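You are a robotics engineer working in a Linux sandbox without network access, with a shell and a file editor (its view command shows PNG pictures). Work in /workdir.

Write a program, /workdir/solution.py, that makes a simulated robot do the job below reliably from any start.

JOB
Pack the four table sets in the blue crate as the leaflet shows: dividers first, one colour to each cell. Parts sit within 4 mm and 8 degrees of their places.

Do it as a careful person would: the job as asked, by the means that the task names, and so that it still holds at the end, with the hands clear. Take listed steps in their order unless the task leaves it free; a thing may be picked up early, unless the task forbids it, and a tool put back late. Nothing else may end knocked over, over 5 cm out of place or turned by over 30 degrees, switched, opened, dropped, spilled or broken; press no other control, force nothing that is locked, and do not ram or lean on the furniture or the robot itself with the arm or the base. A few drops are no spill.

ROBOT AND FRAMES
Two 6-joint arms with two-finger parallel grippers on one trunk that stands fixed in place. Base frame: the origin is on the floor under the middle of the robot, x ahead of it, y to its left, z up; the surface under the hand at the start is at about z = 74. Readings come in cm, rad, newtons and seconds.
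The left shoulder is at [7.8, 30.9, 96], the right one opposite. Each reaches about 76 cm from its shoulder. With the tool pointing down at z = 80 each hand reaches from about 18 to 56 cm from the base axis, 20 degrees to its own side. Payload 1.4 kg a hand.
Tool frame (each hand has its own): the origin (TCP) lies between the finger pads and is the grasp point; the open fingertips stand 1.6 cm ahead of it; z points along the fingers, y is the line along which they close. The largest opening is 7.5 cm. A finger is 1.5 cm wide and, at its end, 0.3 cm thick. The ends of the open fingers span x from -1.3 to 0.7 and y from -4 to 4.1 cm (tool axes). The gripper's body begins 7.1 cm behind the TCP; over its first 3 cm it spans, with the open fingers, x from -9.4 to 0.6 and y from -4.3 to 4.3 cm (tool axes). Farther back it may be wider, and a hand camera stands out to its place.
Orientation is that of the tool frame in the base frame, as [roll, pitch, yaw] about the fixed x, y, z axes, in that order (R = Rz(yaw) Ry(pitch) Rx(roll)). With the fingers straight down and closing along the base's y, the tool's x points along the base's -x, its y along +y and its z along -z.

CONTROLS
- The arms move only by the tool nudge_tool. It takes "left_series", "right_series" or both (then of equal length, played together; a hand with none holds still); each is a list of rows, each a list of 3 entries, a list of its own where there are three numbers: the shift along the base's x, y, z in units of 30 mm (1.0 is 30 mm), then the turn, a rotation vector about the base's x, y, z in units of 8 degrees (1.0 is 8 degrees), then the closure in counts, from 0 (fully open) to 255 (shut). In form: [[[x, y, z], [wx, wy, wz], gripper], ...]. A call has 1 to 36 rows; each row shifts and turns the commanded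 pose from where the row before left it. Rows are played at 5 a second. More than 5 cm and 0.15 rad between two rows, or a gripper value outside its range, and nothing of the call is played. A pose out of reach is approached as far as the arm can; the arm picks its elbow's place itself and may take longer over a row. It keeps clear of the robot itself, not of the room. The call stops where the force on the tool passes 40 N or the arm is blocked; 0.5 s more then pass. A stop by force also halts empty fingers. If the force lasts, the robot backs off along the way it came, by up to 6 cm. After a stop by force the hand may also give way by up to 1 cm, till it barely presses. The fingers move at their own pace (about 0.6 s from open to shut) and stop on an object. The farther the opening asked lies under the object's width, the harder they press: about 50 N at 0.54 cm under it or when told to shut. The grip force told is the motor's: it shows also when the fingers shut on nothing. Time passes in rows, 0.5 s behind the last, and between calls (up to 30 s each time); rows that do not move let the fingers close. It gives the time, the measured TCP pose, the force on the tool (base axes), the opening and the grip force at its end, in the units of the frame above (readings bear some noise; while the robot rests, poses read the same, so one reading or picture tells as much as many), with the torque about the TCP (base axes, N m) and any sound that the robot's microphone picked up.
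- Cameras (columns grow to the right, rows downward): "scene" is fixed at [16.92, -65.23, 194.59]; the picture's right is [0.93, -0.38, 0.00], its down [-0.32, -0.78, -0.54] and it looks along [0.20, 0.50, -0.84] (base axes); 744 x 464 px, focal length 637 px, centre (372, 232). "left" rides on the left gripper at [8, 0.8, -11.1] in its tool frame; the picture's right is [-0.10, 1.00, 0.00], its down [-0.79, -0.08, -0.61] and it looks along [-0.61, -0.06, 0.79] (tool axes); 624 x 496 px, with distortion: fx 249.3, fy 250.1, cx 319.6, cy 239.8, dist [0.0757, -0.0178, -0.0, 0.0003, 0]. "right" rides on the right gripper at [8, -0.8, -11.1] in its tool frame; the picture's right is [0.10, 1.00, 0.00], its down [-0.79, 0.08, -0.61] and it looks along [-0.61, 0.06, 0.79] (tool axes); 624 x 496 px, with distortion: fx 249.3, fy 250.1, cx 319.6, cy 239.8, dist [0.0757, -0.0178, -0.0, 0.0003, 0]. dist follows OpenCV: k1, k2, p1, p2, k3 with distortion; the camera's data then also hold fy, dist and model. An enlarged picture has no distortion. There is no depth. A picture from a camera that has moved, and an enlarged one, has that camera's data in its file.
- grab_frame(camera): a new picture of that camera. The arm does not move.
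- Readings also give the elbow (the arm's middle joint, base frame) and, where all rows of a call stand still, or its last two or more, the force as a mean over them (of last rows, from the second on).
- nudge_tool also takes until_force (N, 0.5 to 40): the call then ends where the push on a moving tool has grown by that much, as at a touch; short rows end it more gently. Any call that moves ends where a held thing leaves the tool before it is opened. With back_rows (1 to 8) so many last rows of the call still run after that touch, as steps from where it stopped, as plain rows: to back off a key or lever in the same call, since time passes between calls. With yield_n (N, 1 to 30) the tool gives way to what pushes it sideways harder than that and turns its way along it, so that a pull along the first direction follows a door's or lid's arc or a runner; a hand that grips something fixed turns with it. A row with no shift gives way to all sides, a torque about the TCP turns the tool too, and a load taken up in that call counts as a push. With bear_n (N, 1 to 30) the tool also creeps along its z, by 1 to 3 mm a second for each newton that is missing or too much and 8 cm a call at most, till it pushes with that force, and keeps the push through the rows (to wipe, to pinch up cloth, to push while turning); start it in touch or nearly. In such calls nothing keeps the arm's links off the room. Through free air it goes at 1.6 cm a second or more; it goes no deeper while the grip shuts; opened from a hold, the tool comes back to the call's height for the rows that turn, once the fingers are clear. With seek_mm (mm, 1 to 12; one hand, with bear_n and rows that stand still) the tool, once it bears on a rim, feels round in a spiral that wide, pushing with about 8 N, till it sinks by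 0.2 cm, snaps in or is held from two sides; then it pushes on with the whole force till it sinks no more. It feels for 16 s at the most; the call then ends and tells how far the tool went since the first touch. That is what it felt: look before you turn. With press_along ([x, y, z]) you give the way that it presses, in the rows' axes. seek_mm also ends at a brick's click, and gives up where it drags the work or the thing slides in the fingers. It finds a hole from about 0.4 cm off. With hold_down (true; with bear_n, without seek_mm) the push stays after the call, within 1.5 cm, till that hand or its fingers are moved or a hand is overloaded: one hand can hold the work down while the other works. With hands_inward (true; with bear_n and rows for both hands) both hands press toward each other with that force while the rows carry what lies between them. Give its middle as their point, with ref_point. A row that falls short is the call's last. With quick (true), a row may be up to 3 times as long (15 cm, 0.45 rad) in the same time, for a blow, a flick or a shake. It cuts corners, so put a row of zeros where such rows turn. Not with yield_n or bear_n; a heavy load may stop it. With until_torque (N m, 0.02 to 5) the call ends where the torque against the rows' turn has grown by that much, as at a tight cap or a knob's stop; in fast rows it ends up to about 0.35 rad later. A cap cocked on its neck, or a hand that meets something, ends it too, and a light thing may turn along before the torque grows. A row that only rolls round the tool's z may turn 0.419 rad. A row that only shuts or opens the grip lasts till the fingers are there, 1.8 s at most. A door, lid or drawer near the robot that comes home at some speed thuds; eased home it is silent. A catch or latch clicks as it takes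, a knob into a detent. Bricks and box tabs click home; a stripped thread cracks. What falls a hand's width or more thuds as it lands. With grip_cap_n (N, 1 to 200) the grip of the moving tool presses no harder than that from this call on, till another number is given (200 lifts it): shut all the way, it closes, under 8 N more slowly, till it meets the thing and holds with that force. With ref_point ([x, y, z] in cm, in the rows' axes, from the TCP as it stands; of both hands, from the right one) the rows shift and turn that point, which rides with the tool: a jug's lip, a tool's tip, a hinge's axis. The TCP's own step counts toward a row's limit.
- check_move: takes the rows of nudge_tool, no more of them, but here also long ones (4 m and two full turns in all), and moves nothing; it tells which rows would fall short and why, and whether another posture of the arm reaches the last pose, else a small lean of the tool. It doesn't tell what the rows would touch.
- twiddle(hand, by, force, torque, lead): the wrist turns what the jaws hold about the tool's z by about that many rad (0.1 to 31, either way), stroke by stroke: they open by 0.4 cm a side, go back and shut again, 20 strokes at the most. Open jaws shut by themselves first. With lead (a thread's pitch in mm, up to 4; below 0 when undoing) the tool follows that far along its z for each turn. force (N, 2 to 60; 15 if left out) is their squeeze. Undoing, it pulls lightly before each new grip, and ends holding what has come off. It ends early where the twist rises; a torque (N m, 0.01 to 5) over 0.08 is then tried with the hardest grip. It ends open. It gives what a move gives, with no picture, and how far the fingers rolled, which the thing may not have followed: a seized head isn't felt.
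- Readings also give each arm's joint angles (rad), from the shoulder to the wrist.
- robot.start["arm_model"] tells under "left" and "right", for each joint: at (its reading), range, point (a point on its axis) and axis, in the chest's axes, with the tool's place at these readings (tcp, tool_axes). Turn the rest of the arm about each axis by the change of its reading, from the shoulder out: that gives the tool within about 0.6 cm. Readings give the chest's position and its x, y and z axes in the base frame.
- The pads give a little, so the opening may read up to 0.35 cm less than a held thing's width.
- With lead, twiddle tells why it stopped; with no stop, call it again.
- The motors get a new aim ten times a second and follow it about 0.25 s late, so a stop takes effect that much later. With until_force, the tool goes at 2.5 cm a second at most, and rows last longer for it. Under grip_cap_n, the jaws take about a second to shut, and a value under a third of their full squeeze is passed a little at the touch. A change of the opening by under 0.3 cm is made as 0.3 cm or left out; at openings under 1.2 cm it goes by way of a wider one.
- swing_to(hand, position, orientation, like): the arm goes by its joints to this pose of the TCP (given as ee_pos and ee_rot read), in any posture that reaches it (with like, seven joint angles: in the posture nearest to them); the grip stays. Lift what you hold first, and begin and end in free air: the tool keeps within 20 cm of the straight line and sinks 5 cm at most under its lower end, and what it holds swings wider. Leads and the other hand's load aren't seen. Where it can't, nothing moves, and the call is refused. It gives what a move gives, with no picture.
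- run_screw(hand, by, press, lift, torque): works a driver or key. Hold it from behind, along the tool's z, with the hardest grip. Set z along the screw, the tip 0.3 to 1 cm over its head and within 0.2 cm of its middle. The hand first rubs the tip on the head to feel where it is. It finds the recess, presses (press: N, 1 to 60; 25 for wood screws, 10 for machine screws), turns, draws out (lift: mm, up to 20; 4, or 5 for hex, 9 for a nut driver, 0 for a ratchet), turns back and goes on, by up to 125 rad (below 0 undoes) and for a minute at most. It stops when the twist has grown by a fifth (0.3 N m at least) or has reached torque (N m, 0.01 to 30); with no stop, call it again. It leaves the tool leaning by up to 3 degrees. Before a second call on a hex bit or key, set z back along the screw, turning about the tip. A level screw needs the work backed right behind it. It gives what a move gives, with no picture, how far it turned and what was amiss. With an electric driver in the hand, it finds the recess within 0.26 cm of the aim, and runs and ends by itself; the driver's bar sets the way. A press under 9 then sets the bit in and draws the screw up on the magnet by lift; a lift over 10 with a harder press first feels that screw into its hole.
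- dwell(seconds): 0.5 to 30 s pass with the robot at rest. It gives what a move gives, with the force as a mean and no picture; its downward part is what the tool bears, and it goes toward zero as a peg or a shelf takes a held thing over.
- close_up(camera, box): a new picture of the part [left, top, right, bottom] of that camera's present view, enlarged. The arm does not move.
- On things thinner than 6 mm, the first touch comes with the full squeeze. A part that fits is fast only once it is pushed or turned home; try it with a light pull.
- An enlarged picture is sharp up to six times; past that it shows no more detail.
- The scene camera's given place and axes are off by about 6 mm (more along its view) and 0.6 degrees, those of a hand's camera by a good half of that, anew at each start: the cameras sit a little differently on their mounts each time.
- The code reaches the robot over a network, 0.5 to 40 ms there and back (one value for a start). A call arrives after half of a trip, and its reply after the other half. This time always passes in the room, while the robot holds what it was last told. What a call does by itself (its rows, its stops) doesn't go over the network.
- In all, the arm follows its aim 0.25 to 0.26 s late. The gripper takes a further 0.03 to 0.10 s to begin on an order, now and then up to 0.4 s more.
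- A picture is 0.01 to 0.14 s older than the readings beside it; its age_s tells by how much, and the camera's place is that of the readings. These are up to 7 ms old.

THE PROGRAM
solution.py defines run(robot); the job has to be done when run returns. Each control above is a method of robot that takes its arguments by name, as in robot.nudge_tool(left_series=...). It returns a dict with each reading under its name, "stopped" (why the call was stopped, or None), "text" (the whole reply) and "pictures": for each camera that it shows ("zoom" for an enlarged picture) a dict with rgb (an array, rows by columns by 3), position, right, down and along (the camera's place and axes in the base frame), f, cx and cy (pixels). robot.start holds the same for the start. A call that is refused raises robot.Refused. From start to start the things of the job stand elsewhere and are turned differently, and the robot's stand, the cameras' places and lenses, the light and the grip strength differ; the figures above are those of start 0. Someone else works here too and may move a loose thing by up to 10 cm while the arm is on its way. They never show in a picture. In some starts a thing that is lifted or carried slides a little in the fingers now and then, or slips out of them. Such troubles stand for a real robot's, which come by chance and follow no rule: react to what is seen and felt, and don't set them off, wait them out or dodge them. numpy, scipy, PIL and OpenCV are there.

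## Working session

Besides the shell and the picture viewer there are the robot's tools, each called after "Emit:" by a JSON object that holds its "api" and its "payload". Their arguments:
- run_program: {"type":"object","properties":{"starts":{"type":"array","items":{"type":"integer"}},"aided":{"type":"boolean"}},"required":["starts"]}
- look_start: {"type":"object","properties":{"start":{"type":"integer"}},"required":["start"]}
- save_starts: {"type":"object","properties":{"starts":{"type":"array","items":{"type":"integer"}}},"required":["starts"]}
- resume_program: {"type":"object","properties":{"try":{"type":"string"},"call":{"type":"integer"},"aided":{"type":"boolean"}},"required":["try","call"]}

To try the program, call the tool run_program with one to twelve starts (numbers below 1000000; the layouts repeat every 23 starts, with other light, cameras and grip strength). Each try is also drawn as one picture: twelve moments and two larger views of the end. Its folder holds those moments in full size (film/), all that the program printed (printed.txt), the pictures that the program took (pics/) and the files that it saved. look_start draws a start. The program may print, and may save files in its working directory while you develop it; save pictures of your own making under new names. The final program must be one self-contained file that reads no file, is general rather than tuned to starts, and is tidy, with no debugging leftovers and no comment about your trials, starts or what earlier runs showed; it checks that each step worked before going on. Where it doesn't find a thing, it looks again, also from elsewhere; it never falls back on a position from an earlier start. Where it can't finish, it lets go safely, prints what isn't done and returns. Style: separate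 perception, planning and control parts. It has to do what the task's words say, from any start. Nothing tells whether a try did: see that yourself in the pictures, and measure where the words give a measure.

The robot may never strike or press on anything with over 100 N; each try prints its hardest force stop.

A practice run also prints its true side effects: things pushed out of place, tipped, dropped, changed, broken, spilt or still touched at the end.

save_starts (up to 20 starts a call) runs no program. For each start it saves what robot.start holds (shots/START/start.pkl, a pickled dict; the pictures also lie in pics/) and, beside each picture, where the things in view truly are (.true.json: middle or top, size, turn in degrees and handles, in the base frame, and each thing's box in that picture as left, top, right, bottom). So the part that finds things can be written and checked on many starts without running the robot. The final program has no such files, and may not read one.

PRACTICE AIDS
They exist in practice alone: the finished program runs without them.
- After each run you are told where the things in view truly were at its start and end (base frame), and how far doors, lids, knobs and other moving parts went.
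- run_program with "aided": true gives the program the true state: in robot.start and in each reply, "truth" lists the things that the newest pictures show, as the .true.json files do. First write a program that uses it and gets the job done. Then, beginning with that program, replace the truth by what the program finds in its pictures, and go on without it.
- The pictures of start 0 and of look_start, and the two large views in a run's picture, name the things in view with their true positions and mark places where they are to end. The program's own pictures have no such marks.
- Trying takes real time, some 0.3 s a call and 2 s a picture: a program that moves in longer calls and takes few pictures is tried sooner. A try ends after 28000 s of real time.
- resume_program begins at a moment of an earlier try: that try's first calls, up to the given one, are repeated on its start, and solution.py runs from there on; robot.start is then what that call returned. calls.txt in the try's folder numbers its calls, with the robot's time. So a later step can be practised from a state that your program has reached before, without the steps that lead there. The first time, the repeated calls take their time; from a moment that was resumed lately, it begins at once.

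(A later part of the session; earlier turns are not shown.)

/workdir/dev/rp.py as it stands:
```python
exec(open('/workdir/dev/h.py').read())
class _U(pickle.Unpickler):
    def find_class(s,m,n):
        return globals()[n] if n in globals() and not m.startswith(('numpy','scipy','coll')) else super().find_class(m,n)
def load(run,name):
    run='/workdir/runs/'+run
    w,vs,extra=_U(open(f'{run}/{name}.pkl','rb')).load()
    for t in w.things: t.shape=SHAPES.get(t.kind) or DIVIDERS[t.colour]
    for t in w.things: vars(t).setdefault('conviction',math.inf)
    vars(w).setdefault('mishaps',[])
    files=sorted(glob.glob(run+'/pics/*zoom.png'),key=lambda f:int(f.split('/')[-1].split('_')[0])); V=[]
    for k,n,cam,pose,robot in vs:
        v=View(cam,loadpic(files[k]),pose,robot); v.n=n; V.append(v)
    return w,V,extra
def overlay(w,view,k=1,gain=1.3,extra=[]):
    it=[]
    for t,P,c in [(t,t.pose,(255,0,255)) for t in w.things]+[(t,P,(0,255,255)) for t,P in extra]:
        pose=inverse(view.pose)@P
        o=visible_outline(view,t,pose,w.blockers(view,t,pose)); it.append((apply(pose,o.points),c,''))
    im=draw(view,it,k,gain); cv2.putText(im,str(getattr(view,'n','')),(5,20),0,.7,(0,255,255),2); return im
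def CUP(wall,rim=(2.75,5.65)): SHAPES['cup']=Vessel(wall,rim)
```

```bash
cd /workdir; cat src/f_control.py; cat src/z_dev.py; cat dev/build.sh dev/ev.sh dev/dv.sh dev/rep.py dev/x4.py
```

```text
# ======================================================================================================
# CONTROL
# ======================================================================================================

class Setback(Exception):
    """A move or a step did not work out. It may be tried again."""


class Drive:
    """Commands for one arm. Friction makes each joint rest short of its command, so the command leads the goal."""
    LEAST_TURN = 0.0012

    def __init__(self, hand):
        self.hand, self.command, self.closure = hand, hand.reading, 0
        self.in_step = False
        self.heading = np.zeros(6)
        self.friction = np.ones((2, 6))

    def usual_lead(self, q):
        torques = abs(gravity_torques(self.hand.name, q))
        return np.array([4.5, 2.0, 6.0, 8.5, 9.0, 9.0]) / 1000 + torques * np.array([0, 2.0, 2.0, 7.0, 10.0, 0]) / 1000

    def commands_along(self, path):
        """The commands under which the readings follow a path. A joint that is to stay is eased off."""
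        commands, reached, lead = [], self.hand.reading, self.command - self.hand.reading
        limit = self.usual_lead(reached) * np.where(abs(path - reached).max(axis=0) > self.LEAST_TURN, 2.5, 0.5)
        lead = np.clip(lead, -limit, limit)
        for q in path:
            moving = abs(q - reached) > self.LEAST_TURN
            self.heading = np.where(moving, np.sign(q - reached), self.heading)
            needed = self.usual_lead(q) * np.where(self.heading > 0, *self.friction)
            sticking = self.heading * lead - abs(q - self.hand.reading) / 4
            lead, reached = np.where(moving, [self.heading * np.maximum(needed, sticking), q], [lead, reached])
            commands.append(np.clip(reached + lead, JOINT_LOW, JOINT_HIGH))
        return commands

    def learn(self, before):
        """Learns the friction from how far the joints that have just moved rest behind their command."""
        q = self.hand.reading
        share = np.clip(self.heading * (self.command - q) / self.usual_lead(q), 0.3, 2.5)
        for row, sign in zip(self.friction, (1, -1)):
            row += 0.25 * (share - row) * ((self.heading == sign) & (sign * (q - before) > 0.004))

    def rows(self, commands, stride):
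        """Rows for nudge_tool that pass through the commands, moving by about stride in each."""
        poses = [tool_at(self.hand.name, q) for q in [self.command] + commands]
        steps = [np.linalg.norm(twist_between(*pair).reshape(2, 3), axis=1) for pair in zip(poses, poses[1:])]
        lengths = np.cumsum([0] + [max(distance, 32 * angle) + 1e-6 for distance, angle in steps])
        count = math.ceil(lengths[-1] / stride) + min(3, int(1.5 * lengths[-1] / stride))
        paces = np.minimum(np.minimum(np.arange(1, count + 1) / 2, np.arange(count, 0, -1) ** 1.5 / 6), 1)
        rows, last = [], poses[0]
        for length in np.cumsum(paces) / paces.sum() * lengths[-1]:
            q = [np.interp(length, lengths, joint) for joint in np.transpose([self.command] + commands)]
            pose = tool_at(self.hand.name, q)
            rows.append([((pose[:3, 3] - last[:3, 3]) / 3).tolist(),
                         (rotation_vector(pose @ inverse(last)) / (8 * DEG)).tolist(), self.closure])
            last = pose
        self.command = commands[-1]
        return rows

    def pause(self, count):
        return [[[0, 0, 0], [0, 0, 0], self.closure]] * count


class Rig:
    """The robot's controls, in terms of true poses."""

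    def __init__(self, robot, world):
        self.robot, self.world = robot, world
        self.drives = {hand: Drive(hand) for hand in world.hands.values()}
        self.lenses = {camera: (np.array(picture['rgb'].shape[1::-1]), picture['f'], (picture['cx'], picture['cy']))
                       for camera, picture in robot.start['pictures'].items()}

    def call(self, control, **arguments):
        try:
            reply = getattr(self.robot, control)(**arguments)
        except self.robot.Refused as refusal:
            for drive in self.drives.values():
                drive.in_step = False
            raise Setback(f'{control} was refused: {refusal}') from refusal
        self.world.read(reply, {hand: drive.command for hand, drive in self.drives.items()})
        return reply

    def picture(self, camera, target=None, radius=0.0):
        """A new view without distortion: the whole field, or enlarged round a target."""
        size, focal, centre = self.lenses[camera]
        middle, half = size / 2, size / 2
        if target is not None:
            point = apply(inverse(self.world.cameras[camera].pose), target)
            half = half * np.clip(radius * focal / point[2] / half[1], 1 / 6, 1)
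            middle = np.clip(point[:2] / point[2] * focal + centre, half, size - half)
        reply = self.robot.close_up(camera=camera, box=np.concatenate([middle - half, middle + half]).round(2).tolist())
        return self.world.view(camera, reply['pictures']['zoom'])

    def get_in_step(self, hand):
        """Makes the arm's command known, by sending the arm to where it is. It must be in free air."""
        drive = self.drives[hand]
        if not drive.in_step:
            drive.command = np.clip(hand.reading, JOINT_LOW, JOINT_HIGH)
            pose = tool_at(hand.name, drive.command)
            with contextlib.suppress(Setback):
                self.call('swing_to', hand=hand.name, position=pose[:3, 3].tolist(),
                          orientation=Rotation.from_matrix(pose[:3, :3]).as_euler('xyz').tolist())
            drive.in_step = True

    def play(self, hand, rows):
        drive = self.drives[hand]
        for first in range(0, len(rows), 36):
            reply = self.call('nudge_tool', **{f'{hand.name}_series': rows[first:first + 36]})
            if reply['stopped'] or 'out of reach' in reply['text']:
                drive.command, drive.in_step = hand.reading, False
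                raise Setback(f'the {hand.name} arm was stopped: ' + (reply['stopped'] or 'out of reach'))

    def follow(self, hand, path, stride):
        """Moves along joint readings and waits till the arm rests."""
        self.get_in_step(hand)
        drive = self.drives[hand]
        self.play(hand, drive.rows(drive.commands_along(path), stride) + drive.pause(3))

    def fly(self, hand, path):
        """Moves briskly through free air, where the joints' lag tells their friction."""
        before = hand.reading
        self.follow(hand, path, 3.6)
        self.expect(hand, path[-1], 2.2)
        self.drives[hand].learn(before)

    def line(self, hand, *goals, stride=1.5):
        """Moves the tool straight from pose to pose."""
        path = []
        for start, end in zip((hand.pose,) + goals, goals):
            twist = twist_between(start, end)
            count = math.ceil(max(np.linalg.norm(twist[:3]), 20 * np.linalg.norm(twist[3:])) / 0.4 + 1e-9)
            path += [hand.reading_for(start @ from_twist(twist * k / count)) for k in range(1, count + 1)]
        self.follow(hand, path, stride)

    @staticmethod
    def expect(hand, q, tolerance):
        """Makes sure that nothing has kept the tool from where some joint readings put it."""
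        if np.linalg.norm((tool_at(hand.name, q) - tool_at(hand.name, hand.reading))[:3, 3]) > tolerance:
            raise Setback(f'the {hand.name} hand has met something')

    def withdraw(self, hand, grasp):
        """Draws open fingers off a part."""
        self.line(hand, moved(hand.pose, (grasp.standoff + 0.7) * way_out(hand.pose, grasp)))

    def aim(self, hand, points, frame, targets, tolerances):
        """Trims the wrist till the shoulder alone can lower points that ride with the tool onto their targets.

        The wrist makes the finest steps. Targets and their tolerances are given along the axes of a frame."""
        weights, reluctance = 1 / np.ravel(tolerances), np.diag([1e4, 0, 1e4, 10, 10, 30])
        for patience in np.linspace(1, 2, 8):
            rates = np.vstack([frame[:3, :3].T @ hand.rates(point) for point in points]) * weights[:, None]
            misses = (targets - apply(inverse(frame) @ hand.pose, points)).ravel() * weights
            trim = np.linalg.solve(rates.T @ rates + reluctance ** 2, rates.T @ misses) * (0, 0, 0, 1, 1, 1)
            if abs(rates @ trim).reshape(-1, 3)[:, :2].max() < patience:
                break
            self.follow(hand, [hand.reading + trim], 3.0)

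    def hoist(self, hand, point, rise):
        """Raises a point that rides with the tool, by the shoulder alone."""
        self.follow(hand, [hand.reading + rise / hand.rates(point)[2, 1] * np.eye(6)[1]], 0.6)

    def lower(self, hand, point, height, tolerance):
        """Takes a point that rides with the tool down to a height, in two pushes at most."""
        for _ in range(2):
            above = apply(hand.pose, point)[2] - height
            if above > tolerance:
                self.hoist(hand, point, -above)

    def set_gap(self, hand, gap):
        """Sets the opening that the fingers take in the next move."""
        self.drives[hand].closure = round(255 * (1 - gap / FULL_GAP))

    def grip(self, hand, gap):
        """Eases the arm off whatever it presses on, and then moves the fingers."""
        self.get_in_step(hand)
        drive = self.drives[hand]
        easing = drive.rows(drive.commands_along([hand.reading]), 3.0)
        self.set_gap(hand, gap)
        self.play(hand, easing + drive.pause(2))


# ---- development hooks ----
import pickle as _pk, time as _tm, traceback as _tb
np.set_printoptions(precision=2, suppress=True, linewidth=200)
_F = None; _EV = []; _S = dict(n=0, t=0, truth={}, ids={}, agree={})
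def _log(*a): print('%4d %6.1f' % (_S['n'], _S['t']), *a, file=_F, flush=True)
def _id(t): return _S['ids'].setdefault(t, len(_S['ids']))
def _nm(t): return '%s%s%d' % (t.colour[0], t.kind[:3], _id(t))
def _tw(a, b): return twist_between(a, b) * [10, 10, 10, 57.3, 57.3, 57.3]
class _Proxy:
    def __init__(s, r): s._r = r; s.start = r.start; s.Refused = r.Refused
    def __getattr__(s, name):
        def f(**k):
            r = getattr(s._r, name)(**k); _S['n'] += 1; _S['t'] = r.get('time', _S['t'])
            if not r.get('pictures'): _S['truth'] = {}
            elif r.get('truth'):
                T = r['truth']; T = T.get('things') if isinstance(T, dict) else T
                _S['truth'].update({(x['name'], tuple(x['centre'])): x for x in T if 'centre' in x})
            W = ('sound', 'heard', 'thud', 'click', 'out of reach', 'stop')
            if r.get('stopped') or any(w in r['text'] for w in W[:-1]): _log('TEXT', r['stopped'], [l for l in r['text'].split('\n') if any(w in l for w in W)])
            return r
        return f
def _wrap(cls, name):
    def deco(f):
        orig = getattr(cls, name); setattr(cls, name, lambda *a, **k: f(orig, *a, **k))
    return deco
@_wrap(World, 'read')
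def _(o, w, reply, commands=None): o(w, reply, commands); _S['reply'] = reply
@_wrap(World, 'view')
def _(o, w, camera, picture):
    v = o(w, camera, picture); v.n = _S['n']; _S['k'] = v.k = _S.get('k', -1) + 1; return v
def _dump(name, w, views, extra=None):
    _pk.dump((w, [(v.k, v.n, v.camera, v.pose, v.robot) for v in views], extra), open(name, 'wb'))
@_wrap(World, 'observe')
def _(o, w, views, t, *a):
    if t is w.crate: _dump('w%03d.pkl' % _S['n'], w, views, (_S.get('focus'), list(_S['truth'].values())))
    return o(w, views, t, *a)
@_wrap(World, 'discover')
def _(o, w, views, *a): _dump('d%03d.pkl' % _S['n'], w, views, a); return o(w, views, *a)
def _truth_rel(w, t):
    T = list(_S['truth'].values())
    for x in T:
        if x['name'] == 'blue crate': _S['crate'] = shift(*x['centre'][:2], 74) @ turn('z', (x['yaw'] + 90) * DEG)
    if 'crate' not in _S: return ''
    est = apply(inverse(w.crate.pose) @ t.pose, t.shape.middle)
    c = [(apply(inverse(_S['crate']), x['centre']), x) for x in T if x['name'].startswith(t.colour) and x['name'].endswith(t.kind)]
    c = [e for e in c if np.linalg.norm(e[0] - est) < 6]
    return 'true-est %s tilt %s/%.0f' % (((c[0][0] - est) * 10).round(1), c[0][1]['tilt'], tilt_of(t.pose) / DEG) if c else ''
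@_wrap(Scout, 'look')
def _(o, p, cams, f=None, *a, **k):
    w = p.world; before = f and f.local; c0 = w.crate.pose
    views, res = o(p, cams, f, *a, **k); s = ''
    for v in views:
        s += ' ' + v.camera[0] + ':' + ','.join('%d/%d' % w.agreement([v], t) for t in (w.crate, f) if t)
        im = cv2.resize(np.clip(v.rgb[:, :, ::-1] * 1.3, 0, 255).astype(np.uint8), None, fx=1.5, fy=1.5, interpolation=cv2.INTER_CUBIC)
        for t in w.things:
            pose = inverse(v.pose) @ t.pose
            if not v.contains(apply(pose, t.shape.cloud[::10])).any(): continue
            u = (v.project(apply(pose, visible_outline(v, t, pose, w.blockers(v, t, pose)).points)) + .5) * 1.5 - .5
            for q in u: cv2.circle(im, (int(q[0] * 16), int(q[1] * 16)), 10, (255, 0, 255), -1, cv2.LINE_AA, 4)
        cv2.putText(im, str(v.n), (5, 20), 0, .7, (0, 255, 255), 2); cv2.imwrite('ov%03d.jpg' % v.n, im)
    ends = ''
    if f and f.kind == 'divider' and (f.holder or f.in_crate): ends = (apply(inverse(w.crate.pose) @ f.pose, [12.7 * X, -12.7 * X]) - (0, 0, 4.6)).ravel().round(2)
    _log('look', res, s, *(('| d', _tw(before, f.local).round(1), _truth_rel(w, f), ends) if f else ()))
    return views, res
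@_wrap(Rig, 'follow')
def _(o, rig, h, path, *a, **k):
    q0 = h.reading.copy(); o(rig, h, path, *a, **k); _EV.append(('follow', _S['n'], h.name, q0, path[-1], rig.drives[h].command, h.reading.copy(), rig.drives[h].heading.copy()))
    a, b, c = (tool_at(h.name, q) for q in (q0, path[-1], h.reading))
    _log('  move', h.name[0], (b - a)[:3, 3], 'miss', ((c - b)[:3, 3] * 10).round(1), 'dq', ((h.reading - path[-1]) * 1000).round().astype(int), 'F', np.round(_S['reply'][h.name + '_force']).astype(int), h.gap)
@_wrap(Rig, 'grip')
def _(o, rig, h, gap): o(rig, h, gap); _log('  grip', round(gap, 2), '->', h.gap, h.grip_force)
@_wrap(Handler, 'pick')
def _(o, p, t, hold):
    _S['focus'] = t; _log('PICK', _nm(t), hold.hand.name, 'cost %.1f' % hold.cost, t.pose[:3, 3], 'off %.1f tilt %.0f lean %.0f elbow %.2f' % (hold.grasp.holding[0, 3], 180 - tilt_of(hold.grasp.holding) / DEG, math.asin(hold.tool[2, 1]) / DEG, hold.hand.reading_for(hold.tool)[2])); return o(p, t, hold)
@_wrap(Handler, 'put_down')
def _(o, p, t, goal, hold):
    _log('PUT', _nm(t), goal.local[:3, 3], 'cost %.1f elbow %.2f' % (hold.cost, hold.hand.reading_for(hold.tool)[2])); r = o(p, t, goal, hold)
    _log('PLACED', _nm(t), ((t.pose - goal.pose)[:3, 3] * 10).round(1), 'tilt %.1f misfit %.2f' % (tilt_of(t.local) / DEG, misfit(t, goal)), _truth_rel(p.world, t)); return r
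@_wrap(Scout, 'discover')
def _(o, p, r, wanted, *a):
    old = list(p.world.things); o(p, r, wanted, *a); _log('FOUND', len(p.world.things), *['%s %s' % (_nm(t), t.pose[:3, 3].round(1)) + (' ' + _truth_rel(p.world, t) if len(old) > 12 else '') for t in p.world.things if t not in old], 'MISSING', dict(p.world.missing(wanted)))
@_wrap(World, 'reconsider')
def _(o, w, v, t):
    c, l = t.conviction, t.local; o(w, v, t)
    if c != t.conviction: _log('  FLIP?', v.camera, '%.1f -> %.1f' % (c, t.conviction), 'FLIPPED' * (l is not t.local))
@_wrap(Setback, '__init__')
def _(o, e, *a):
    o(e, *a); _log('SETBACK', *a); _S['sb'] = _S.get('sb', 0) + 1
    if _S['sb'] > _MAXSB: raise RuntimeError('too many setbacks')
_MAXSB = 12
@_wrap(Packer, 'stand_back')
def _(o, p):
    o(p); _log('FINAL', *['%s%s:%.2f/%d' % (q.colour[0], q.kind[:3], min([misfit(t, q) for t in p.world.of_kind(q.kind, q.colour)] + [99]), q.attempts) for q in p.places])
@_wrap(Scout, 'look_over')
def _(o, p):
    b = {t: t.local for t in p.world.things}; o(p); _log('FINAL look_over moved', *['%s:%.1f' % (_nm(t), 10 * np.linalg.norm(apply(t.local, t.shape.middle) - apply(l, t.shape.middle))) for t, l in b.items() if t.kind in ('cup', 'spoon')])
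@_wrap(Packer, 'fill_one')
def _(o, p, *a, **k):
    if sum(q.attempts for q in p.places) > 4 + _MAXSB + sum(q.attempts > 0 for q in p.places): raise RuntimeError('too many redos')
    r, p.rig.robot = p.rig.robot, None; _pk.dump((p, _S['ids']), open('ck%03d.pkl' % _S['n'], 'wb')); p.rig.robot = r
    return o(p, *a, **k)
class _U(_pk.Unpickler):
    def find_class(s, m, n): return globals()[n] if n in globals() and not m.startswith(('numpy', 'scipy', 'coll')) else super().find_class(m, n)
@_wrap(Packer, '__init__')
def _(o, p, robot):
    if robot.start['time'] == 0: return o(p, robot)
    name = open('/workdir/dev/resume.txt').read().split(); q, _S['ids'] = _U(open('/workdir/runs/%s/ck%03d.pkl' % (name[0], int(name[1])), 'rb')).load()
    vars(p).update(vars(q)); p.rig.robot = robot; _S['n'] = int(name[1]); _S['resumed'] = True
@_wrap(Packer, 'get_bearings')
def _(o, p): _S.get('resumed') or o(p)
_run = run
def run(robot):
    global _F; _F = open('log.txt', 'w'); t0 = _tm.time()
    import sys, types
    if __name__ not in sys.modules or vars(sys.modules[__name__]) is not globals():
        m = sys.modules[__name__] = types.ModuleType(__name__); vars(m).update(globals())
    try: _run(_Proxy(robot))
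    except Exception: _log(_tb.format_exc()); print(_tb.format_exc()[-400:])
    finally: _pk.dump((None, _EV), open('events.pkl', 'wb')); print('real %.0f s cpu %.0f' % (_tm.time() - t0, _tm.process_time()))
cd /workdir; if [ "$1" = final ]; then cat src/[a-y]_*.py > solution.py; else cat src/[a-z]_*.py $1 > solution.py; fi; python3 -c "import solution"; wc -l solution.py
for r in "$@"; do echo "== $r"; grep -v "^    " /workdir/runs/$r/log.txt | grep -E "PICK|PLACED|SETBACK|FOUND|TEXT|FINAL|DIPPED|^[A-Za-z]*Error" | sed -E 's/ +/ /g; s/\[ /[/g; s/ \]/]/g; s/\.([] ])/\1/g; s/true-est/te/; s/(FOUND [0-9]+).*MISSING/\1/; s/(PICK [a-z0-9]+ .)[a-z]+ cost ([0-9.]+) \[[^]]*\]/\1 c\2/; s/ (off|tilt|lean|elbow|misfit) / \1/g' | cut -d' ' -f2,4- | cut -c1-230 | awk '/PICK|DIPPED/{printf "%s | ",$0; next}{print}'; done
# dv.sh run colour-initial from to
awk "/PUT $2div/{p=1} p{print} /PLACED $2div/{exit}" runs/$1/log.txt | sed -E 's/ +/ /g; s/look True.*\| d \[[^]]*\]/L/; s/dq \[[^]]*\] //; s/\[ /[/g; s/ \]/]/g; s/move //; s/ 0\.[0-9]+$//' | cut -d' ' -f2,4- | cut -c1-80 | sed -n "$3,$4p"
def rep(f,*pairs):
    f='/workdir/src/'+f; s=open(f).read()
    for a,b in zip(pairs[::2],pairs[1::2]):
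        assert s.count(a)==1,(s.count(a),a); s=s.replace(a,b)
    open(f,'w').write(s)
_MAXSB = 12
_CNT = Counter()
_DROPS = {('dish', 2), ('bowl', 2), ('cup', 2), ('spoon', 3)}
@_wrap(Handler, 'draw_out')
def _(o, p, t, hold, held):
    o(p, t, hold, held); _CNT[t.kind] += 1
    if (t.kind, _CNT[t.kind]) in _DROPS:
        h = hold.hand; _log('TEXT DROPPING', _nm(t))
        p.rig.grip(h, min(FULL_GAP, h.gap + (1.0 if t.kind != 'dish' else 1.6))); p.rig.call('dwell', seconds=0.6); p.rig.grip(h, 0)
        p.rig.drives[h].in_step = False
        raise Setback('the held thing left the tool')
```

```bash
cd /workdir; sh dev/dv.sh 028_start184 r 1 70; echo; sh dev/dv.sh 028_start189 y 1 70
```

```text
102 PUT rdiv16 [0. 0. 0.4] cost 1.3 elbow 1.08
103 r [-17.28 33.98 0.45] miss [-2.1 -2.3 -5.1] F [0 -2 2]
105 L [12.8 -0.7 1.82 -12.59 -0.44 2.17]
106 r [-0.18 0.57 -0.8] miss [-0.1 0.4 -0.8] F [6 10 -1]
109 L [12.81 0.03 1.97 -12.53 -0.04 0.26]
110 r [0.07 0.07 0.04] miss [-0.4 -0.8 -0.7] F [2 2 0]
111 r [-0.16 -0.23 -1.12] miss [0.3 1.6 0.1] F [0 2 3]
114 L [12.74 -0.23 0.91 -12.62 -0.03 -0.66]
115 r [-0.18 0.1 -0.33] miss [0.6 0.4 0.4] F [6 8 -2]
116 r [-0.02 0.07 -0.] miss [0.9 -0.3 -0.1] F [3 5 -1]
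117 r [-0.17 -0.25 -1.08] miss [2.8 2.3 5.2] F [-5 -9 3]
118 r [-0.14 -0.2 -0.85] miss [3.7 1.4 6.] F [-4 -6 4]
119 r [-0.3 0.12 -3.56] miss [14. 0.2 23.5] F [-9 -11 7]
122 L [14.19 -0.02 0.25 -10.87 0.32 -3.88]
123 r [-1.46 -0.25 1.91] miss [7.9 1. 2.5] F [0 -1 -5]
124 r [-0.78 -0.11 -0.3] miss [6.8 1.3 1.6] F [1 0 -2]
125 r [-0.92 -0.12 -0.34] miss [8.4 1.3 4.6] F [-2 -5 -4]
126 r [-0.8 -0.1 -0.29] miss [8. 0.9 2.9] F [2 1 -3]
127 r [-0.79 -0.11 -0.29] miss [8.2 0.8 2.6] F [0 -2 -3]
128 r [-0.82 -0.11 -0.29] miss [8.2 1.1 2.8] F [2 1 -1]
129 r [-0.82 -0.13 -0.29] miss [8.2 1. 2.9] F [0 -1 -1]
130 r [-0.81 -0.12 -0.28] miss [8.4 1. 2.7] F [4 5 -2]
131 r [-0.83 -0.14 -0.29] miss [8.5 1.3 2.5] F [2 2 -3]
132 r [-0.83 -0.14 -0.28] miss [8.3 1.2 2.8] F [0 -2 -2]
133 r [-0.83 -0.13 -0.28] miss [8.3 1.3 2.9] F [3 2 0]
134 r [-0.82 -0.13 -0.28] miss [8.3 1.2 2.8] F [2 2 -1]
135 r [-0.83 -0.13 -0.28] miss [8.3 1.2 2.9] F [2 3 -2]
136 r [-0.83 -0.13 -0.28] miss [8.2 1.3 2.9] F [3 2 -1]
137 r [-0.82 -0.12 -0.27] miss [8.2 1.2 2.7] F [2 3 -1]
138 r [-0.82 -0.13 -0.27] miss [8.4 1.3 2.7] F [3 3 -1]
139 r [-0.84 -0.14 -0.28] miss [8.3 1.4 2.8] F [2 2 -1]
140 r [-0.14 -0.18 -0.84] miss [2. 1.2 7.2] F [-5 -8 4]
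141 r [-0.15 -0.21 -0.94] miss [4.4 2.3 7.2] F [-8 -10 3]
142 r [-1.07 0.29 -4.18] miss [14.6 2. 26.1] F [-7 -14 7]
145 L [14.46 -0.04 0.29 -10.62 0.35 -3.73]
146 r [-1.74 -0.23 1.81] miss [9. 1.1 2.6] F [2 0 -4]
147 r [-0.82 -0.11 -0.25] miss [7.8 0.8 2.1] F [1 -1 -2]
148 r [-0.78 -0.1 -0.23] miss [7.8 0.3 2.1] F [-3 -5 -3]
149 r [-0.78 -0.07 -0.22] miss [7.8 0.3 2.4] F [-2 -4 -3]
150 r [-0.77 -0.04 -0.22] miss [8. 0.3 2.1] F [1 0 -3]
151 r [-0.8 -0.06 -0.22] miss [8.1 0.6 2.2] F [3 4 -2]
152 r [-0.81 -0.09 -0.22] miss [8.1 0.8 2.1] F [1 0 -3]
153 r [-0.81 -0.09 -0.22] miss [8.2 0.8 2.2] F [2 1 -2]
154 r [-0.82 -0.1 -0.22] miss [8.2 0.9 2.1] F [1 1 -1]
155 r [-0.04 -0.06 -0.27] miss [1. 0.1 2.] F [-2 -3 2]
156 r [-0.07 -0.09 -0.43] miss [0.8 1.1 1.2] F [-4 -7 2]
157 r [-0.91 -0.15 -0.25] miss [8.3 1.8 2.3] F [-2 -4 -1]
158 r [-0.86 -0.17 -0.23] miss [8.5 1.6 2.] F [0 -1 0]
159 r [-0.85 -0.2 -0.22] miss [8.6 1.3 3.4] F [-7 -12 0]
160 r [-0.83 -0.13 -0.21] miss [8.3 1.3 2.1] F [-4 -7 0]
161 r [-0.83 -0.14 -0.21] miss [8.3 1.4 2.1] F [-4 -6 -1]
162 r [-0.83 -0.15 -0.21] miss [8.5 1.4 2.2] F [-1 -2 1]
163 r [-0.85 -0.14 -0.21] miss [8.4 1.6 2.1] F [-1 -1 0]
164 r [-0.83 -0.15 -0.21] miss [8.4 1.4 2.1] F [-1 -1 1]
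165 r [-0.15 -0.2 -0.91] miss [3.4 1.6 7.6] F [-10 -11 3]
166 r [-0.15 -0.19 -0.88] miss [3.3 2.3 7.6] F [-5 -8 4]
167 r [-1.04 0.2 -3.95] miss [12. 1.6 24.8] F [-9 -14 6]
170 L [14.18 -0.01 0.26 -10.87 0.31 -3.89]
171 r [-1.46 -0.25 1.91] miss [9.4 -0.1 -7.8] F [-8 -14 -1]
172 r [-0.87 -0.25 -0.17] miss [8.1 1.9 2.8] F [-6 -9 0]
173 r [-0.97 -0.12 -0.17] miss [6.6 0.8 4.] F [-6 -9 1]
174 r [-0.59 -0.03 -0.09] miss [5.4 0.2 1.7] F [4 4 1]
175 r [-0.52 -0.01 -0.08] miss [5.2 0.2 0.8] F [6 7 2]
176 r [-0.52 -0.02 -0.08] miss [5.1 0.1 0.7] F [0 0 1]
177 r [-0.51 -0.02 -0.08] miss [5. 0.2 0.8] F [0 0 2]
178 r [-0.49 -0.02 -0.08] miss [5. 0.1 0.7] F [1 0 1]
179 r [-0.52 -0.01 -0.08] miss [5. 0.3 0.9] F [2 2 2]
180 r [-0.44 0. -0.07] miss [2.7 -0.1 2.] F [-5 -7 1]
181 r [-0.25 0.05 -0.04] miss [2.3 -0.3 0.5] F [-2 -3 1]
182 r [-0.19 0.03 -0.03] miss [2. -0.4 0.2] F [-3 -3 1]

76 PUT ydiv5 [0. 0. 0.4] cost 1.1 elbow 1.53
77 l [10.7 23.21 -10.49] miss [-0.7 2.5 0.4] F [-10 -1 -1]
79 L [-0.15 -12.65 2.49 -0.01 12.75 2.51]
80 l [-0.04 0.02 -1.68] miss [-0.5 0.8 0.1] F [1 -1 2]
83 L [-0.06 -12.7 2.21 -0.15 12.65 0.57]
84 l [0.32 -0.12 0.01] miss [-0.5 0. -0.4] F [-2 0 2]
85 l [-0.42 0.01 -1.31] miss [3. 0.2 8.4] F [-3 -1 5]
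86 l [-0.28 0.01 -0.84] miss [2.8 0.1 7.7] F [-7 -1 7]
89 L [0.05 -12.8 1.8 0.15 12.54 0.03]
90 l [-0.16 -0.06 0.48] miss [-0.6 0.6 1.3] F [9 0 -2]
93 L [-0.04 -12.74 2.09 -0.16 12.61 0.41]
94 l [0.27 -0.09 0.01] miss [-0.2 0.2 -0.6] F [3 0 -1]
95 l [0.06 -0.02 0.] miss [0.4 0.1 -0.1] F [2 -1 0]
96 l [-0.05 -0.02 -0.] miss [0.2 0.7 -0.] F [2 -1 0]
97 l [-0.36 0.01 -1.13] miss [2.4 0.2 6.8] F [1 0 5]
98 l [-0.29 0.01 -0.88] miss [2.6 0.1 8.1] F [-7 -1 6]
101 L [0.12 -12.75 1.73 0.14 12.59 0.03]
102 l [-0.14 -0.1 0.48] miss [1.5 0.2 3.] F [0 -1 -4]
105 L [0.11 -12.74 2.25 0.07 12.61 0.57]
106 l [0.14 -0.09 0.] miss [-1.1 -0.2 -0.5] F [-2 0 -2]
107 l [0.15 0.01 0.01] miss [0.1 -0.6 0.] F [0 1 -2]
108 l [-0.42 0.01 -1.33] miss [1. 0.7 0.6] F [-7 0 1]
111 L [-0.08 -12.85 1.23 -0.04 12.49 -0.55]
112 l [-0.03 0.27 -0.45] miss [0.5 0.4 0.7] F [10 0 -1]
113 l [0.14 -0.01 0.01] miss [-0.9 -0.7 -0.9] F [1 0 -1]
114 l [0.08 0.04 0.01] miss [-0.7 -0.5 0.] F [1 1 0]
115 l [-0.44 0.01 -1.22] miss [3.2 -1.5 5.5] F [-4 0 2]
116 l [-0.37 0.01 -0.99] miss [3.7 -2.4 4.5] F [-5 1 4]
117 l [-0.1 0.06 -2.75] miss [2. -3.4 13.] F [5 2 10]
120 L [0.27 -13.14 0.17 0.1 11.87 -4.25]
121 l [-0.09 0.39 2.76] miss [0.8 -0.6 3.4] F [2 1 -4]
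122 l [0.18 0.02 0.02] miss [-1.2 0.2 -0.5] F [3 0 -2]
123 l [0.16 -0.02 0.01] miss [-1.6 0. -0.1] F [-3 1 -1]
124 l [0.16 -0.02 0.01] miss [-1.5 0.1 -0.1] F [2 0 -1]
125 l [-0.14 0.01 -0.42] miss [0.3 -0.3 1.1] F [-7 1 0]
126 l [-0.12 0.01 -0.34] miss [1.1 -0.1 2.3] F [-6 1 2]
127 l [0.15 0.01 0.01] miss [-0.8 0.8 0.4] F [-4 0 1]
128 l [0.13 -0.07 -0.01] miss [-1.3 -0.4 -0.2] F [-2 1 1]
129 l [0.08 0. 0.01] miss [-0.8 0.1 -0.1] F [-3 1 1]
130 l [0.07 0. 0.] miss [-0.6 0.3 -0.2] F [-5 2 0]
131 l [-0.46 0.04 -1.27] miss [3.6 -2.9 6.3] F [-8 1 3]
132 l [-0.36 0.03 -0.97] miss [3.6 -1.1 5.3] F [-4 1 3]
133 l [-0.12 0. -2.77] miss [1.9 -2.5 12.8] F [4 1 9]
136 L [0.36 -13.16 0.13 0.11 11.86 -4.27]
137 l [-0.12 0.39 2.76] miss [-0.1 -1.2 1.6] F [-1 1 -4]
138 l [0.13 0.07 0.03] miss [-0.5 0.3 -0.4] F [-4 1 -2]
139 l [-0.08 0.01 -0.23] miss [-0.1 -0. -0.4] F [-8 1 1]
140 l [-0.07 0.01 -0.19] miss [0.9 -0.3 1.9] F [-4 0 2]
141 l [0.12 -0.02 0.] miss [-0.8 0.2 0.2] F [-7 1 1]
142 l [0.12 -0.03 -0.] miss [-1. 0.1 0.] F [-4 2 1]
143 l [0.07 0. 0.01] miss [-0.7 0.3 -0.1] F [-3 2 1]
144 l [0.09 -0.04 -0.01] miss [-0.9 -0.6 -0.1] F [-4 1 0]
145 l [0.08 0.02 0.01] miss [-0.8 0.3 -0.] F [-7 1 1]
146 l [0.07 0.03 0.02] miss [-0.7 -0.3 -0.3] F [-7 2 1]
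147 l [-0.48 0.07 -1.33] miss [4. -1.9 6.5] F [-9 1 4]
148 l [-0.3 0.04 -0.82] miss [2.9 -0.8 2.5] F [-7 2 3]
149 l [-0.1 -0.14 -2.62] miss [1.7 -2.9 12.8] F [0 1 9]
152 L [0.07 -13.41 0.06 0.09 11.64 -4.18]
153 l [-0.07 0.65 2.69] miss [0.1 -1.4 1.9] F [-2 1 -4]
154 l [0.17 0.07 0.05] miss [-1. -0.6 -0.6] F [0 0 -2]
155 l [0.14 0.05 0.04] miss [-1.2 -0.5 -0.4] F [3 0 -1]
156 l [-0.11 0.02 -0.32] miss [0.3 -0. 1.6] F [-4 2 2]
157 l [-0.13 0.03 -0.38] miss [0.6 -0.5 1.1] F [-4 1 2]
158 l [0.12 0.09 0.06] miss [-0.1 -0.8 -0.1] F [-4 1 2]
159 l [-0.44 0.09 -1.22] miss [2.8 -0.3 1.5] F [-8 2 1]
160 l [-0.03 -0.29 -2.73] miss [0.6 -1.3 5.5] F [-1 1 6]
163 L [0.03 -12.72 -4.2 0.04 12.68 -4.18]
164 grip 1.8 -> 1.81
165 l [0.02 -2.02 4.23] miss [1.6 -1.7 1.4] F [-1 1 -3] 1.81
167 L [0.04 -12.74 -4.25 0.01 12.66 -4.14]
```

```bash
cd /workdir; grep -n "class Crate" -A48 src/b_shapes.py; grep -n "class Divider" -A22 src/b_shapes.py
```

```text
132:class Crate(Shape):
133-    """The crate, with a slot in the middle of each wall and a pocket in each corner."""
134-    HALF, HEIGHT, FLOOR, CELL, POCKET, POCKET_TOP = 13.1, 4.6, 0.4, 6.475, 11.05, 3.4
135-
136-    def __init__(self):
137-        wall = box((self.HALF - 0.3, self.HALF), (-self.HALF, self.HALF), (0, self.HEIGHT))
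138-        slot = box((12.0, 12.8), (-0.5, 0.5), (0, self.HEIGHT))
139-        pocket = apply(shift(self.POCKET, self.POCKET) @ turn('z', 45 * DEG),
140-                       box((-0.6, 0.6), (-0.95, 0.95), (0, self.POCKET_TOP)))
141-        floor = box((-self.HALF, self.HALF), (-self.HALF, self.HALF), (0, self.FLOOR))
142-        super().__init__([floor] + [apply(turn('z', quarter * 90 * DEG), piece)
143-                                    for quarter in range(4) for piece in (wall, slot, pocket)])
144-
145-    def outline(self, eye):
146-        """The outer side of the walls' rounded tops."""
147-        rounding, sides = 0.12, []
148-        for outward in circle(4):
149-            along = np.cross(Z, outward)
150-            points = ((self.HALF - rounding) * outward + (self.HEIGHT - rounding) * Z
151-                      + np.linspace(-12.5, 12.5, 44)[:, None] * along)
152-            normals = unit(np.cross(points - eye, along))
153-            if eye @ outward > self.HALF + 0.06 * eye[2]:
154-                sides.append(Outline(points + rounding * (0.87 * outward + 0.5 * Z), normals, np.full(44, SHADE)))
155-            else:
156-                sides.append(Outline(points + rounding * normals, normals, np.full(44, BORDER)))
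157-        return joined(sides)
158-
159-
160-def divider_shape(bridge):
161-    """A strip along x; bridge is the range of heights that its notch leaves standing."""
162-    sides = (-0.15, 0.15)
163-    return Shape([box((-12.7, -0.21), sides, (0, 4.2)), box((0.21, 12.7), sides, (0, 4.2)),
164-                  box((-0.21, 0.21), sides, bridge)], gloss=0.12)
165-
166-
167-def spoon_shape():
168-    """A spoon that stands on its handle, with its hollow toward -x."""
169-    ring = np.roll(circle(20), 1, axis=1)
170-    head = np.concatenate([ring * (0, width, length) + (depth, 0, 10.2)
171-                           for depth, width, length in ((-0.2, 1.9, 2.4), (0.0, 1.9, 2.4), (0.9, 1.1, 1.3))])
172-    neck = np.concatenate([box((-0.2, 0.2), (-0.55, 0.55), (7.0,)), box((-0.2, 0.2), (-0.78, 0.78), (8.0,))])
173-    return Shape([box((-0.2, 0.2), (-0.55, 0.55), (0, 7.0)), neck, head], GLAZE, ridged=True)
174-
175-
176-CRATE = Crate()
177-DIVIDERS = {'yellow': divider_shape((0, 2.1)), 'red': divider_shape((2.1, 4.2))}
178-SHAPES = {'crate': CRATE, 'spoon': spoon_shape(),
179-          'dish': Vessel([(3.0, 0), (4.47, 1.2), (5.12, 2.2)], (5.05, 2.25)),
180-          'bowl': Vessel([(2.1, 0), (3.4, 1.2), (4.05, 2.4), (4.42, 4.5)], (4.365, 4.65)),
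```

```bash
cd /workdir; cat dev/t41.py; tail -c 2500 runs/028_start193/printed.txt; ls runs/028_start193 | grep -v -E "^(ov|w|ck|d)[0-9]"
```

```text
# placement errors of the vessels, in tool and radial axes
exec(open('/workdir/dev/rp.py').read())
import re
R=[]
for run in sorted(sum([glob.glob('/workdir/runs/'+a) for a in sys.argv[1:]],[])):
    L=open(run+'/log.txt').read().split('\n')
    for i,l in enumerate(L):
        m=re.search(r'PLACED .(dis|bow|cup)\d+ \[([^]]*)\]',l)
        if not m: continue
        e=np.array(m[2].split(),float); j=max(k for k in range(i) if '  grip' in L[k]); k=max(k for k in range(j) if ' look ' in L[k])
        put=max(k for k in range(i) if ' PUT ' in L[k])
        if '6.4' not in L[put].split('cost')[0]: continue
        w,vs,_=_U(open(f'{run}/w%03d.pkl'%int(L[k].split()[0]),'rb')).load(); t=next(t for t in w.things if t.holder); h=t.holder
        ev=[x for x in pickle.load(open(run+'/events.pkl','rb'))[1] if x[1]<int(L[j].split()[0]) and x[2]==h.name][-1]
        h.reading=ev[6]; h.assume(h.errors); p=apply(inverse(w.crate.pose),t.pose[:3,3])[:2]; pre=(p-np.sign(p)*6.475)*10
        T=h.pose; rad=unit((T[:3,3]-arm_base(h.name))[:2]); out=unit((T[:3,3]-t.pose[:3,3])[:2]) if m[1]!='cup' else unit(T[:2,1]); x=unit(np.cross(T[:3,1],T[:3,2]*0-Z)[:2])
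        R.append((m[1],h.name[0],180-tilt_of(t.grasp.holding)/DEG,e[:2]@x,e[:2]@out,e[:2]@rad,e[:2]@[-rad[1],rad[0]],pre@x,pre@out,pre@rad,np.linalg.norm(e[:2]),np.linalg.norm(e[:2]-pre)))
for k in ('dis','bow','cup'):
    A=np.array([r[2:] for r in R if r[0]==k]); print(k,len(A),'tilt,toolx,out,rad,tan | pre x,out,rad | norm, vs pre'); print('  mean',A.mean(0)); print('  sd  ',A.std(0)); print('  corr',[round(np.corrcoef(A[:,a],A[:,b])[0,1],2) for a,b in ((1,5),(2,6),(3,7),(0,1))],'worst',np.sort(A[:,8])[-8:].round(1))
Setback: the green cup is not where it was.
All parts are packed.
real 1980 s cpu 61
calls.txt
events.pkl
film
film.png
log.txt
pics
printed.txt
solution.py
```

```bash
cd /workdir; python3 dev/t41.py '028_*' '025_*'; sh dev/ev.sh 028_start193 | cut -c1-200; sed -n 176,190p src/b_shapes.py; grep -n "SETTLING" -B1 -A3 src/d_world.py | head -40
```

```text
dis 48 tilt,toolx,out,rad,tan | pre x,out,rad | norm, vs pre
  mean [33.33 -0.32 -0.03  0.3   0.14 -0.98 -1.13  1.34  1.1   1.69]
  sd   [0.   1.03 0.7  0.82 0.96 1.24 1.1  1.22 0.7  0.98]
  corr [np.float64(0.42), np.float64(0.56), np.float64(0.33), np.float64(nan)] worst [1.6 1.7 1.8 1.9 2.2 2.4 3.1 3.5]
bow 50 tilt,toolx,out,rad,tan | pre x,out,rad | norm, vs pre
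  mean [16.02 -0.36 -0.74  0.66 -0.07 -1.08 -1.6   1.44  1.32  1.82]
  sd   [4.22 0.97 0.94 1.15 0.82 1.46 1.52 1.76 0.82 1.12]
  corr [np.float64(0.5), np.float64(0.37), np.float64(0.59), np.float64(0.17)] worst [2.  2.1 2.1 2.1 2.3 2.3 3.5 4.6]
cup 53 tilt,toolx,out,rad,tan | pre x,out,rad | norm, vs pre
  mean [26.58 -0.76  0.16  0.69  0.12 -1.03  0.29  0.73  1.63  1.53]
  sd   [11.61  1.09  1.31  1.09  1.36  1.1   0.92  1.14  0.92  0.79]
  corr [np.float64(0.29), np.float64(0.57), np.float64(0.48), np.float64(0.39)] worst [2.8 2.9 2.9 3.1 3.3 3.5 4.  4.2]
== 028_start193
46 FOUND 19 {}
47 PICK ydiv10 r c0.4 off-5.5 tilt22 lean-3 elbow1.11 | 84 PLACED ydiv10 [0.4 -0.4 0] tilt0.4 misfit0.16 
85 PICK rdiv17 r c1.9 off-2.7 tilt35 lean-8 elbow0.98 | 125 PLACED rdiv17 [-0.1 0 0] tilt0.1 misfit0.03 
126 PICK gdis1 l c0.4 off-0.5 tilt33 lean-33 elbow1.69 | 149 PLACED gdis1 [0.4 -0.4 -0.1] tilt0.0 misfit0.15 
150 PICK wdis2 l c0.2 off0.5 tilt33 lean33 elbow2.28 | 172 PLACED wdis2 [2.6 -2.4 0] tilt0.2 misfit0.89 
172 PICK gdis3 l c0.2 off-0.5 tilt33 lean-33 elbow1.46 | 195 PLACED gdis3 [0.2 -1 -0.1] tilt0.0 misfit0.26 
195 PICK wdis4 l c0.1 off-0.5 tilt33 lean-33 elbow1.12 | 218 PLACED wdis4 [0.9 -0.8 0] tilt0.1 misfit0.29 
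219 PICK gbow8 l c0.0 off-0.7 tilt15 lean-14 elbow1.06 | 247 PLACED gbow8 [0.2 -1.2 0.2] tilt0.4 misfit0.33 
248 PICK wbow12 r c0.0 off0.7 tilt15 lean14 elbow2.17 | 273 PLACED wbow12 [0.3 0.9 -0] tilt0.0 misfit0.24 
274 PICK wbow0 r c0.0 off-0.7 tilt15 lean-14 elbow1.52 | 302 PLACED wbow0 [-0 1.1 0.1] tilt0.4 misfit0.29 
302 PICK gbow5 r c0.0 off-0.7 tilt15 lean-14 elbow1.99 | 328 PLACED gbow5 [-0.6 0.4 -0.1] tilt0.2 misfit0.15 
329 PICK wcup6 l c0.4 off-0.4 tilt35 lean-0 elbow1.31 | 351 PLACED wcup6 [-0.5 -0.9 -0] tilt0.4 misfit0.25 
351 PICK gcup7 l c0.6 off-0.5 tilt24 lean-0 elbow1.25 | 371 PLACED gcup7 [1 -1.2 0] tilt0.3 misfit0.36 
372 PICK wcup9 l c0.5 off-0.5 tilt24 lean0 elbow1.42 | 399 PLACED wcup9 [-0.9 -0.8 0.2] tilt0.1 misfit0.32 
400 PICK gcup11 l c0.1 off-0.5 tilt24 lean0 elbow1.20 | 405 SETBACK the green cup is not where it was
415 FOUND 19 {}
416 PICK gcup18 l c0.7 off-0.5 tilt24 lean0 elbow1.49 | 442 PLACED gcup18 [1.4 1.1 0.1] tilt0.7 misfit0.39 
443 PICK wspo14 r c0.0 off0.3 tilt6 lean-3 elbow2.23 | 474 PLACED wspo14 [-0.3 0.5 0] tilt0.6 misfit0.27 
475 PICK wspo14 l c2.0 off-0.7 tilt33 lean0 elbow1.71 | 505 PLACED wspo14 [0.1 -0.5 -0.1] tilt0.9 misfit0.42 
506 PICK gspo16 r c0.0 off0.4 tilt10 lean-3 elbow1.92 | 544 PLACED gspo16 [-0.6 -0.9 -0] tilt0.6 misfit0.11 
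545 PICK gspo16 l c0.0 off0.3 tilt33 lean-3 elbow2.22 | 572 PLACED gspo16 [0.3 -0.3 0] tilt0.9 misfit0.29 
573 PICK wspo13 r c0.4 off0.3 tilt43 lean-3 elbow1.69 | 607 PLACED wspo13 [-0.3 0.3 -0.1] tilt0.5 misfit0.22 
608 PICK gspo15 r c1.0 off0.3 tilt6 lean-3 elbow1.35 | 639 PLACED gspo15 [0.2 0 -0.1] tilt0.9 misfit0.21 
644 FINAL look_over moved wcup6:0.1 gcup7:0.0 wcup9:0.2 wspo13:0.3 wspo14:0.2 gspo15:0.2 gspo16:0.3 gcup18:0.4
646 FINAL ydiv:0.16/1 rdiv:0.12/1 gdis:0.20/1 wdis:0.82/1 wdis:0.40/1 gdis:0.30/1 gbow:0.33/1 wbow:0.31/1 wbow:0.21/1 gbow:0.18/1 gcup:0.34/1 wcup:0.26/1 wcup:0.19/1 gcup:0.25/2 gspo:0.27/1 wspo:0.39/
CRATE = Crate()
DIVIDERS = {'yellow': divider_shape((0, 2.1)), 'red': divider_shape((2.1, 4.2))}
SHAPES = {'crate': CRATE, 'spoon': spoon_shape(),
          'dish': Vessel([(3.0, 0), (4.47, 1.2), (5.12, 2.2)], (5.05, 2.25)),
          'bowl': Vessel([(2.1, 0), (3.4, 1.2), (4.05, 2.4), (4.42, 4.5)], (4.365, 4.65)),
          'cup': Vessel([(1.54, 0), (2.58, 1.8), (2.78, 5.5)], (2.75, 5.65))}


def loop(corners, count):
    """Evenly spaced points round a polygon."""
    corners = np.vstack([corners, corners[:1]])
    lengths = np.cumsum(np.linalg.norm(np.diff(corners, axis=0, prepend=corners[:1]), axis=1))
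    return np.transpose([np.interp(np.arange(count) / count * lengths[-1], lengths, axis) for axis in corners.T])


532-# How a part that is let go settles off its aim: sideways, about the vertical, in height and in tilt.
533:SETTLING = {'divider': (0.04, 0.003, 0.02, 0.002), 'spoon': (0.06, 0.08, 0.02, 0.03), 'dish': (0.2, 0, 0.02, 0.002),
534-            'bowl': (0.2, 0, 0.03, 0.005), 'cup': (0.2, 0, 0.04, 0.015)}
535-
536-
numpy/lib/_function_base_impl.py:3065: RuntimeWarning: invalid value encountered in divide
  c /= stddev[:, None]
numpy/lib/_function_base_impl.py:3066: RuntimeWarning: invalid value encountered in divide
  c /= stddev[None, :]
```

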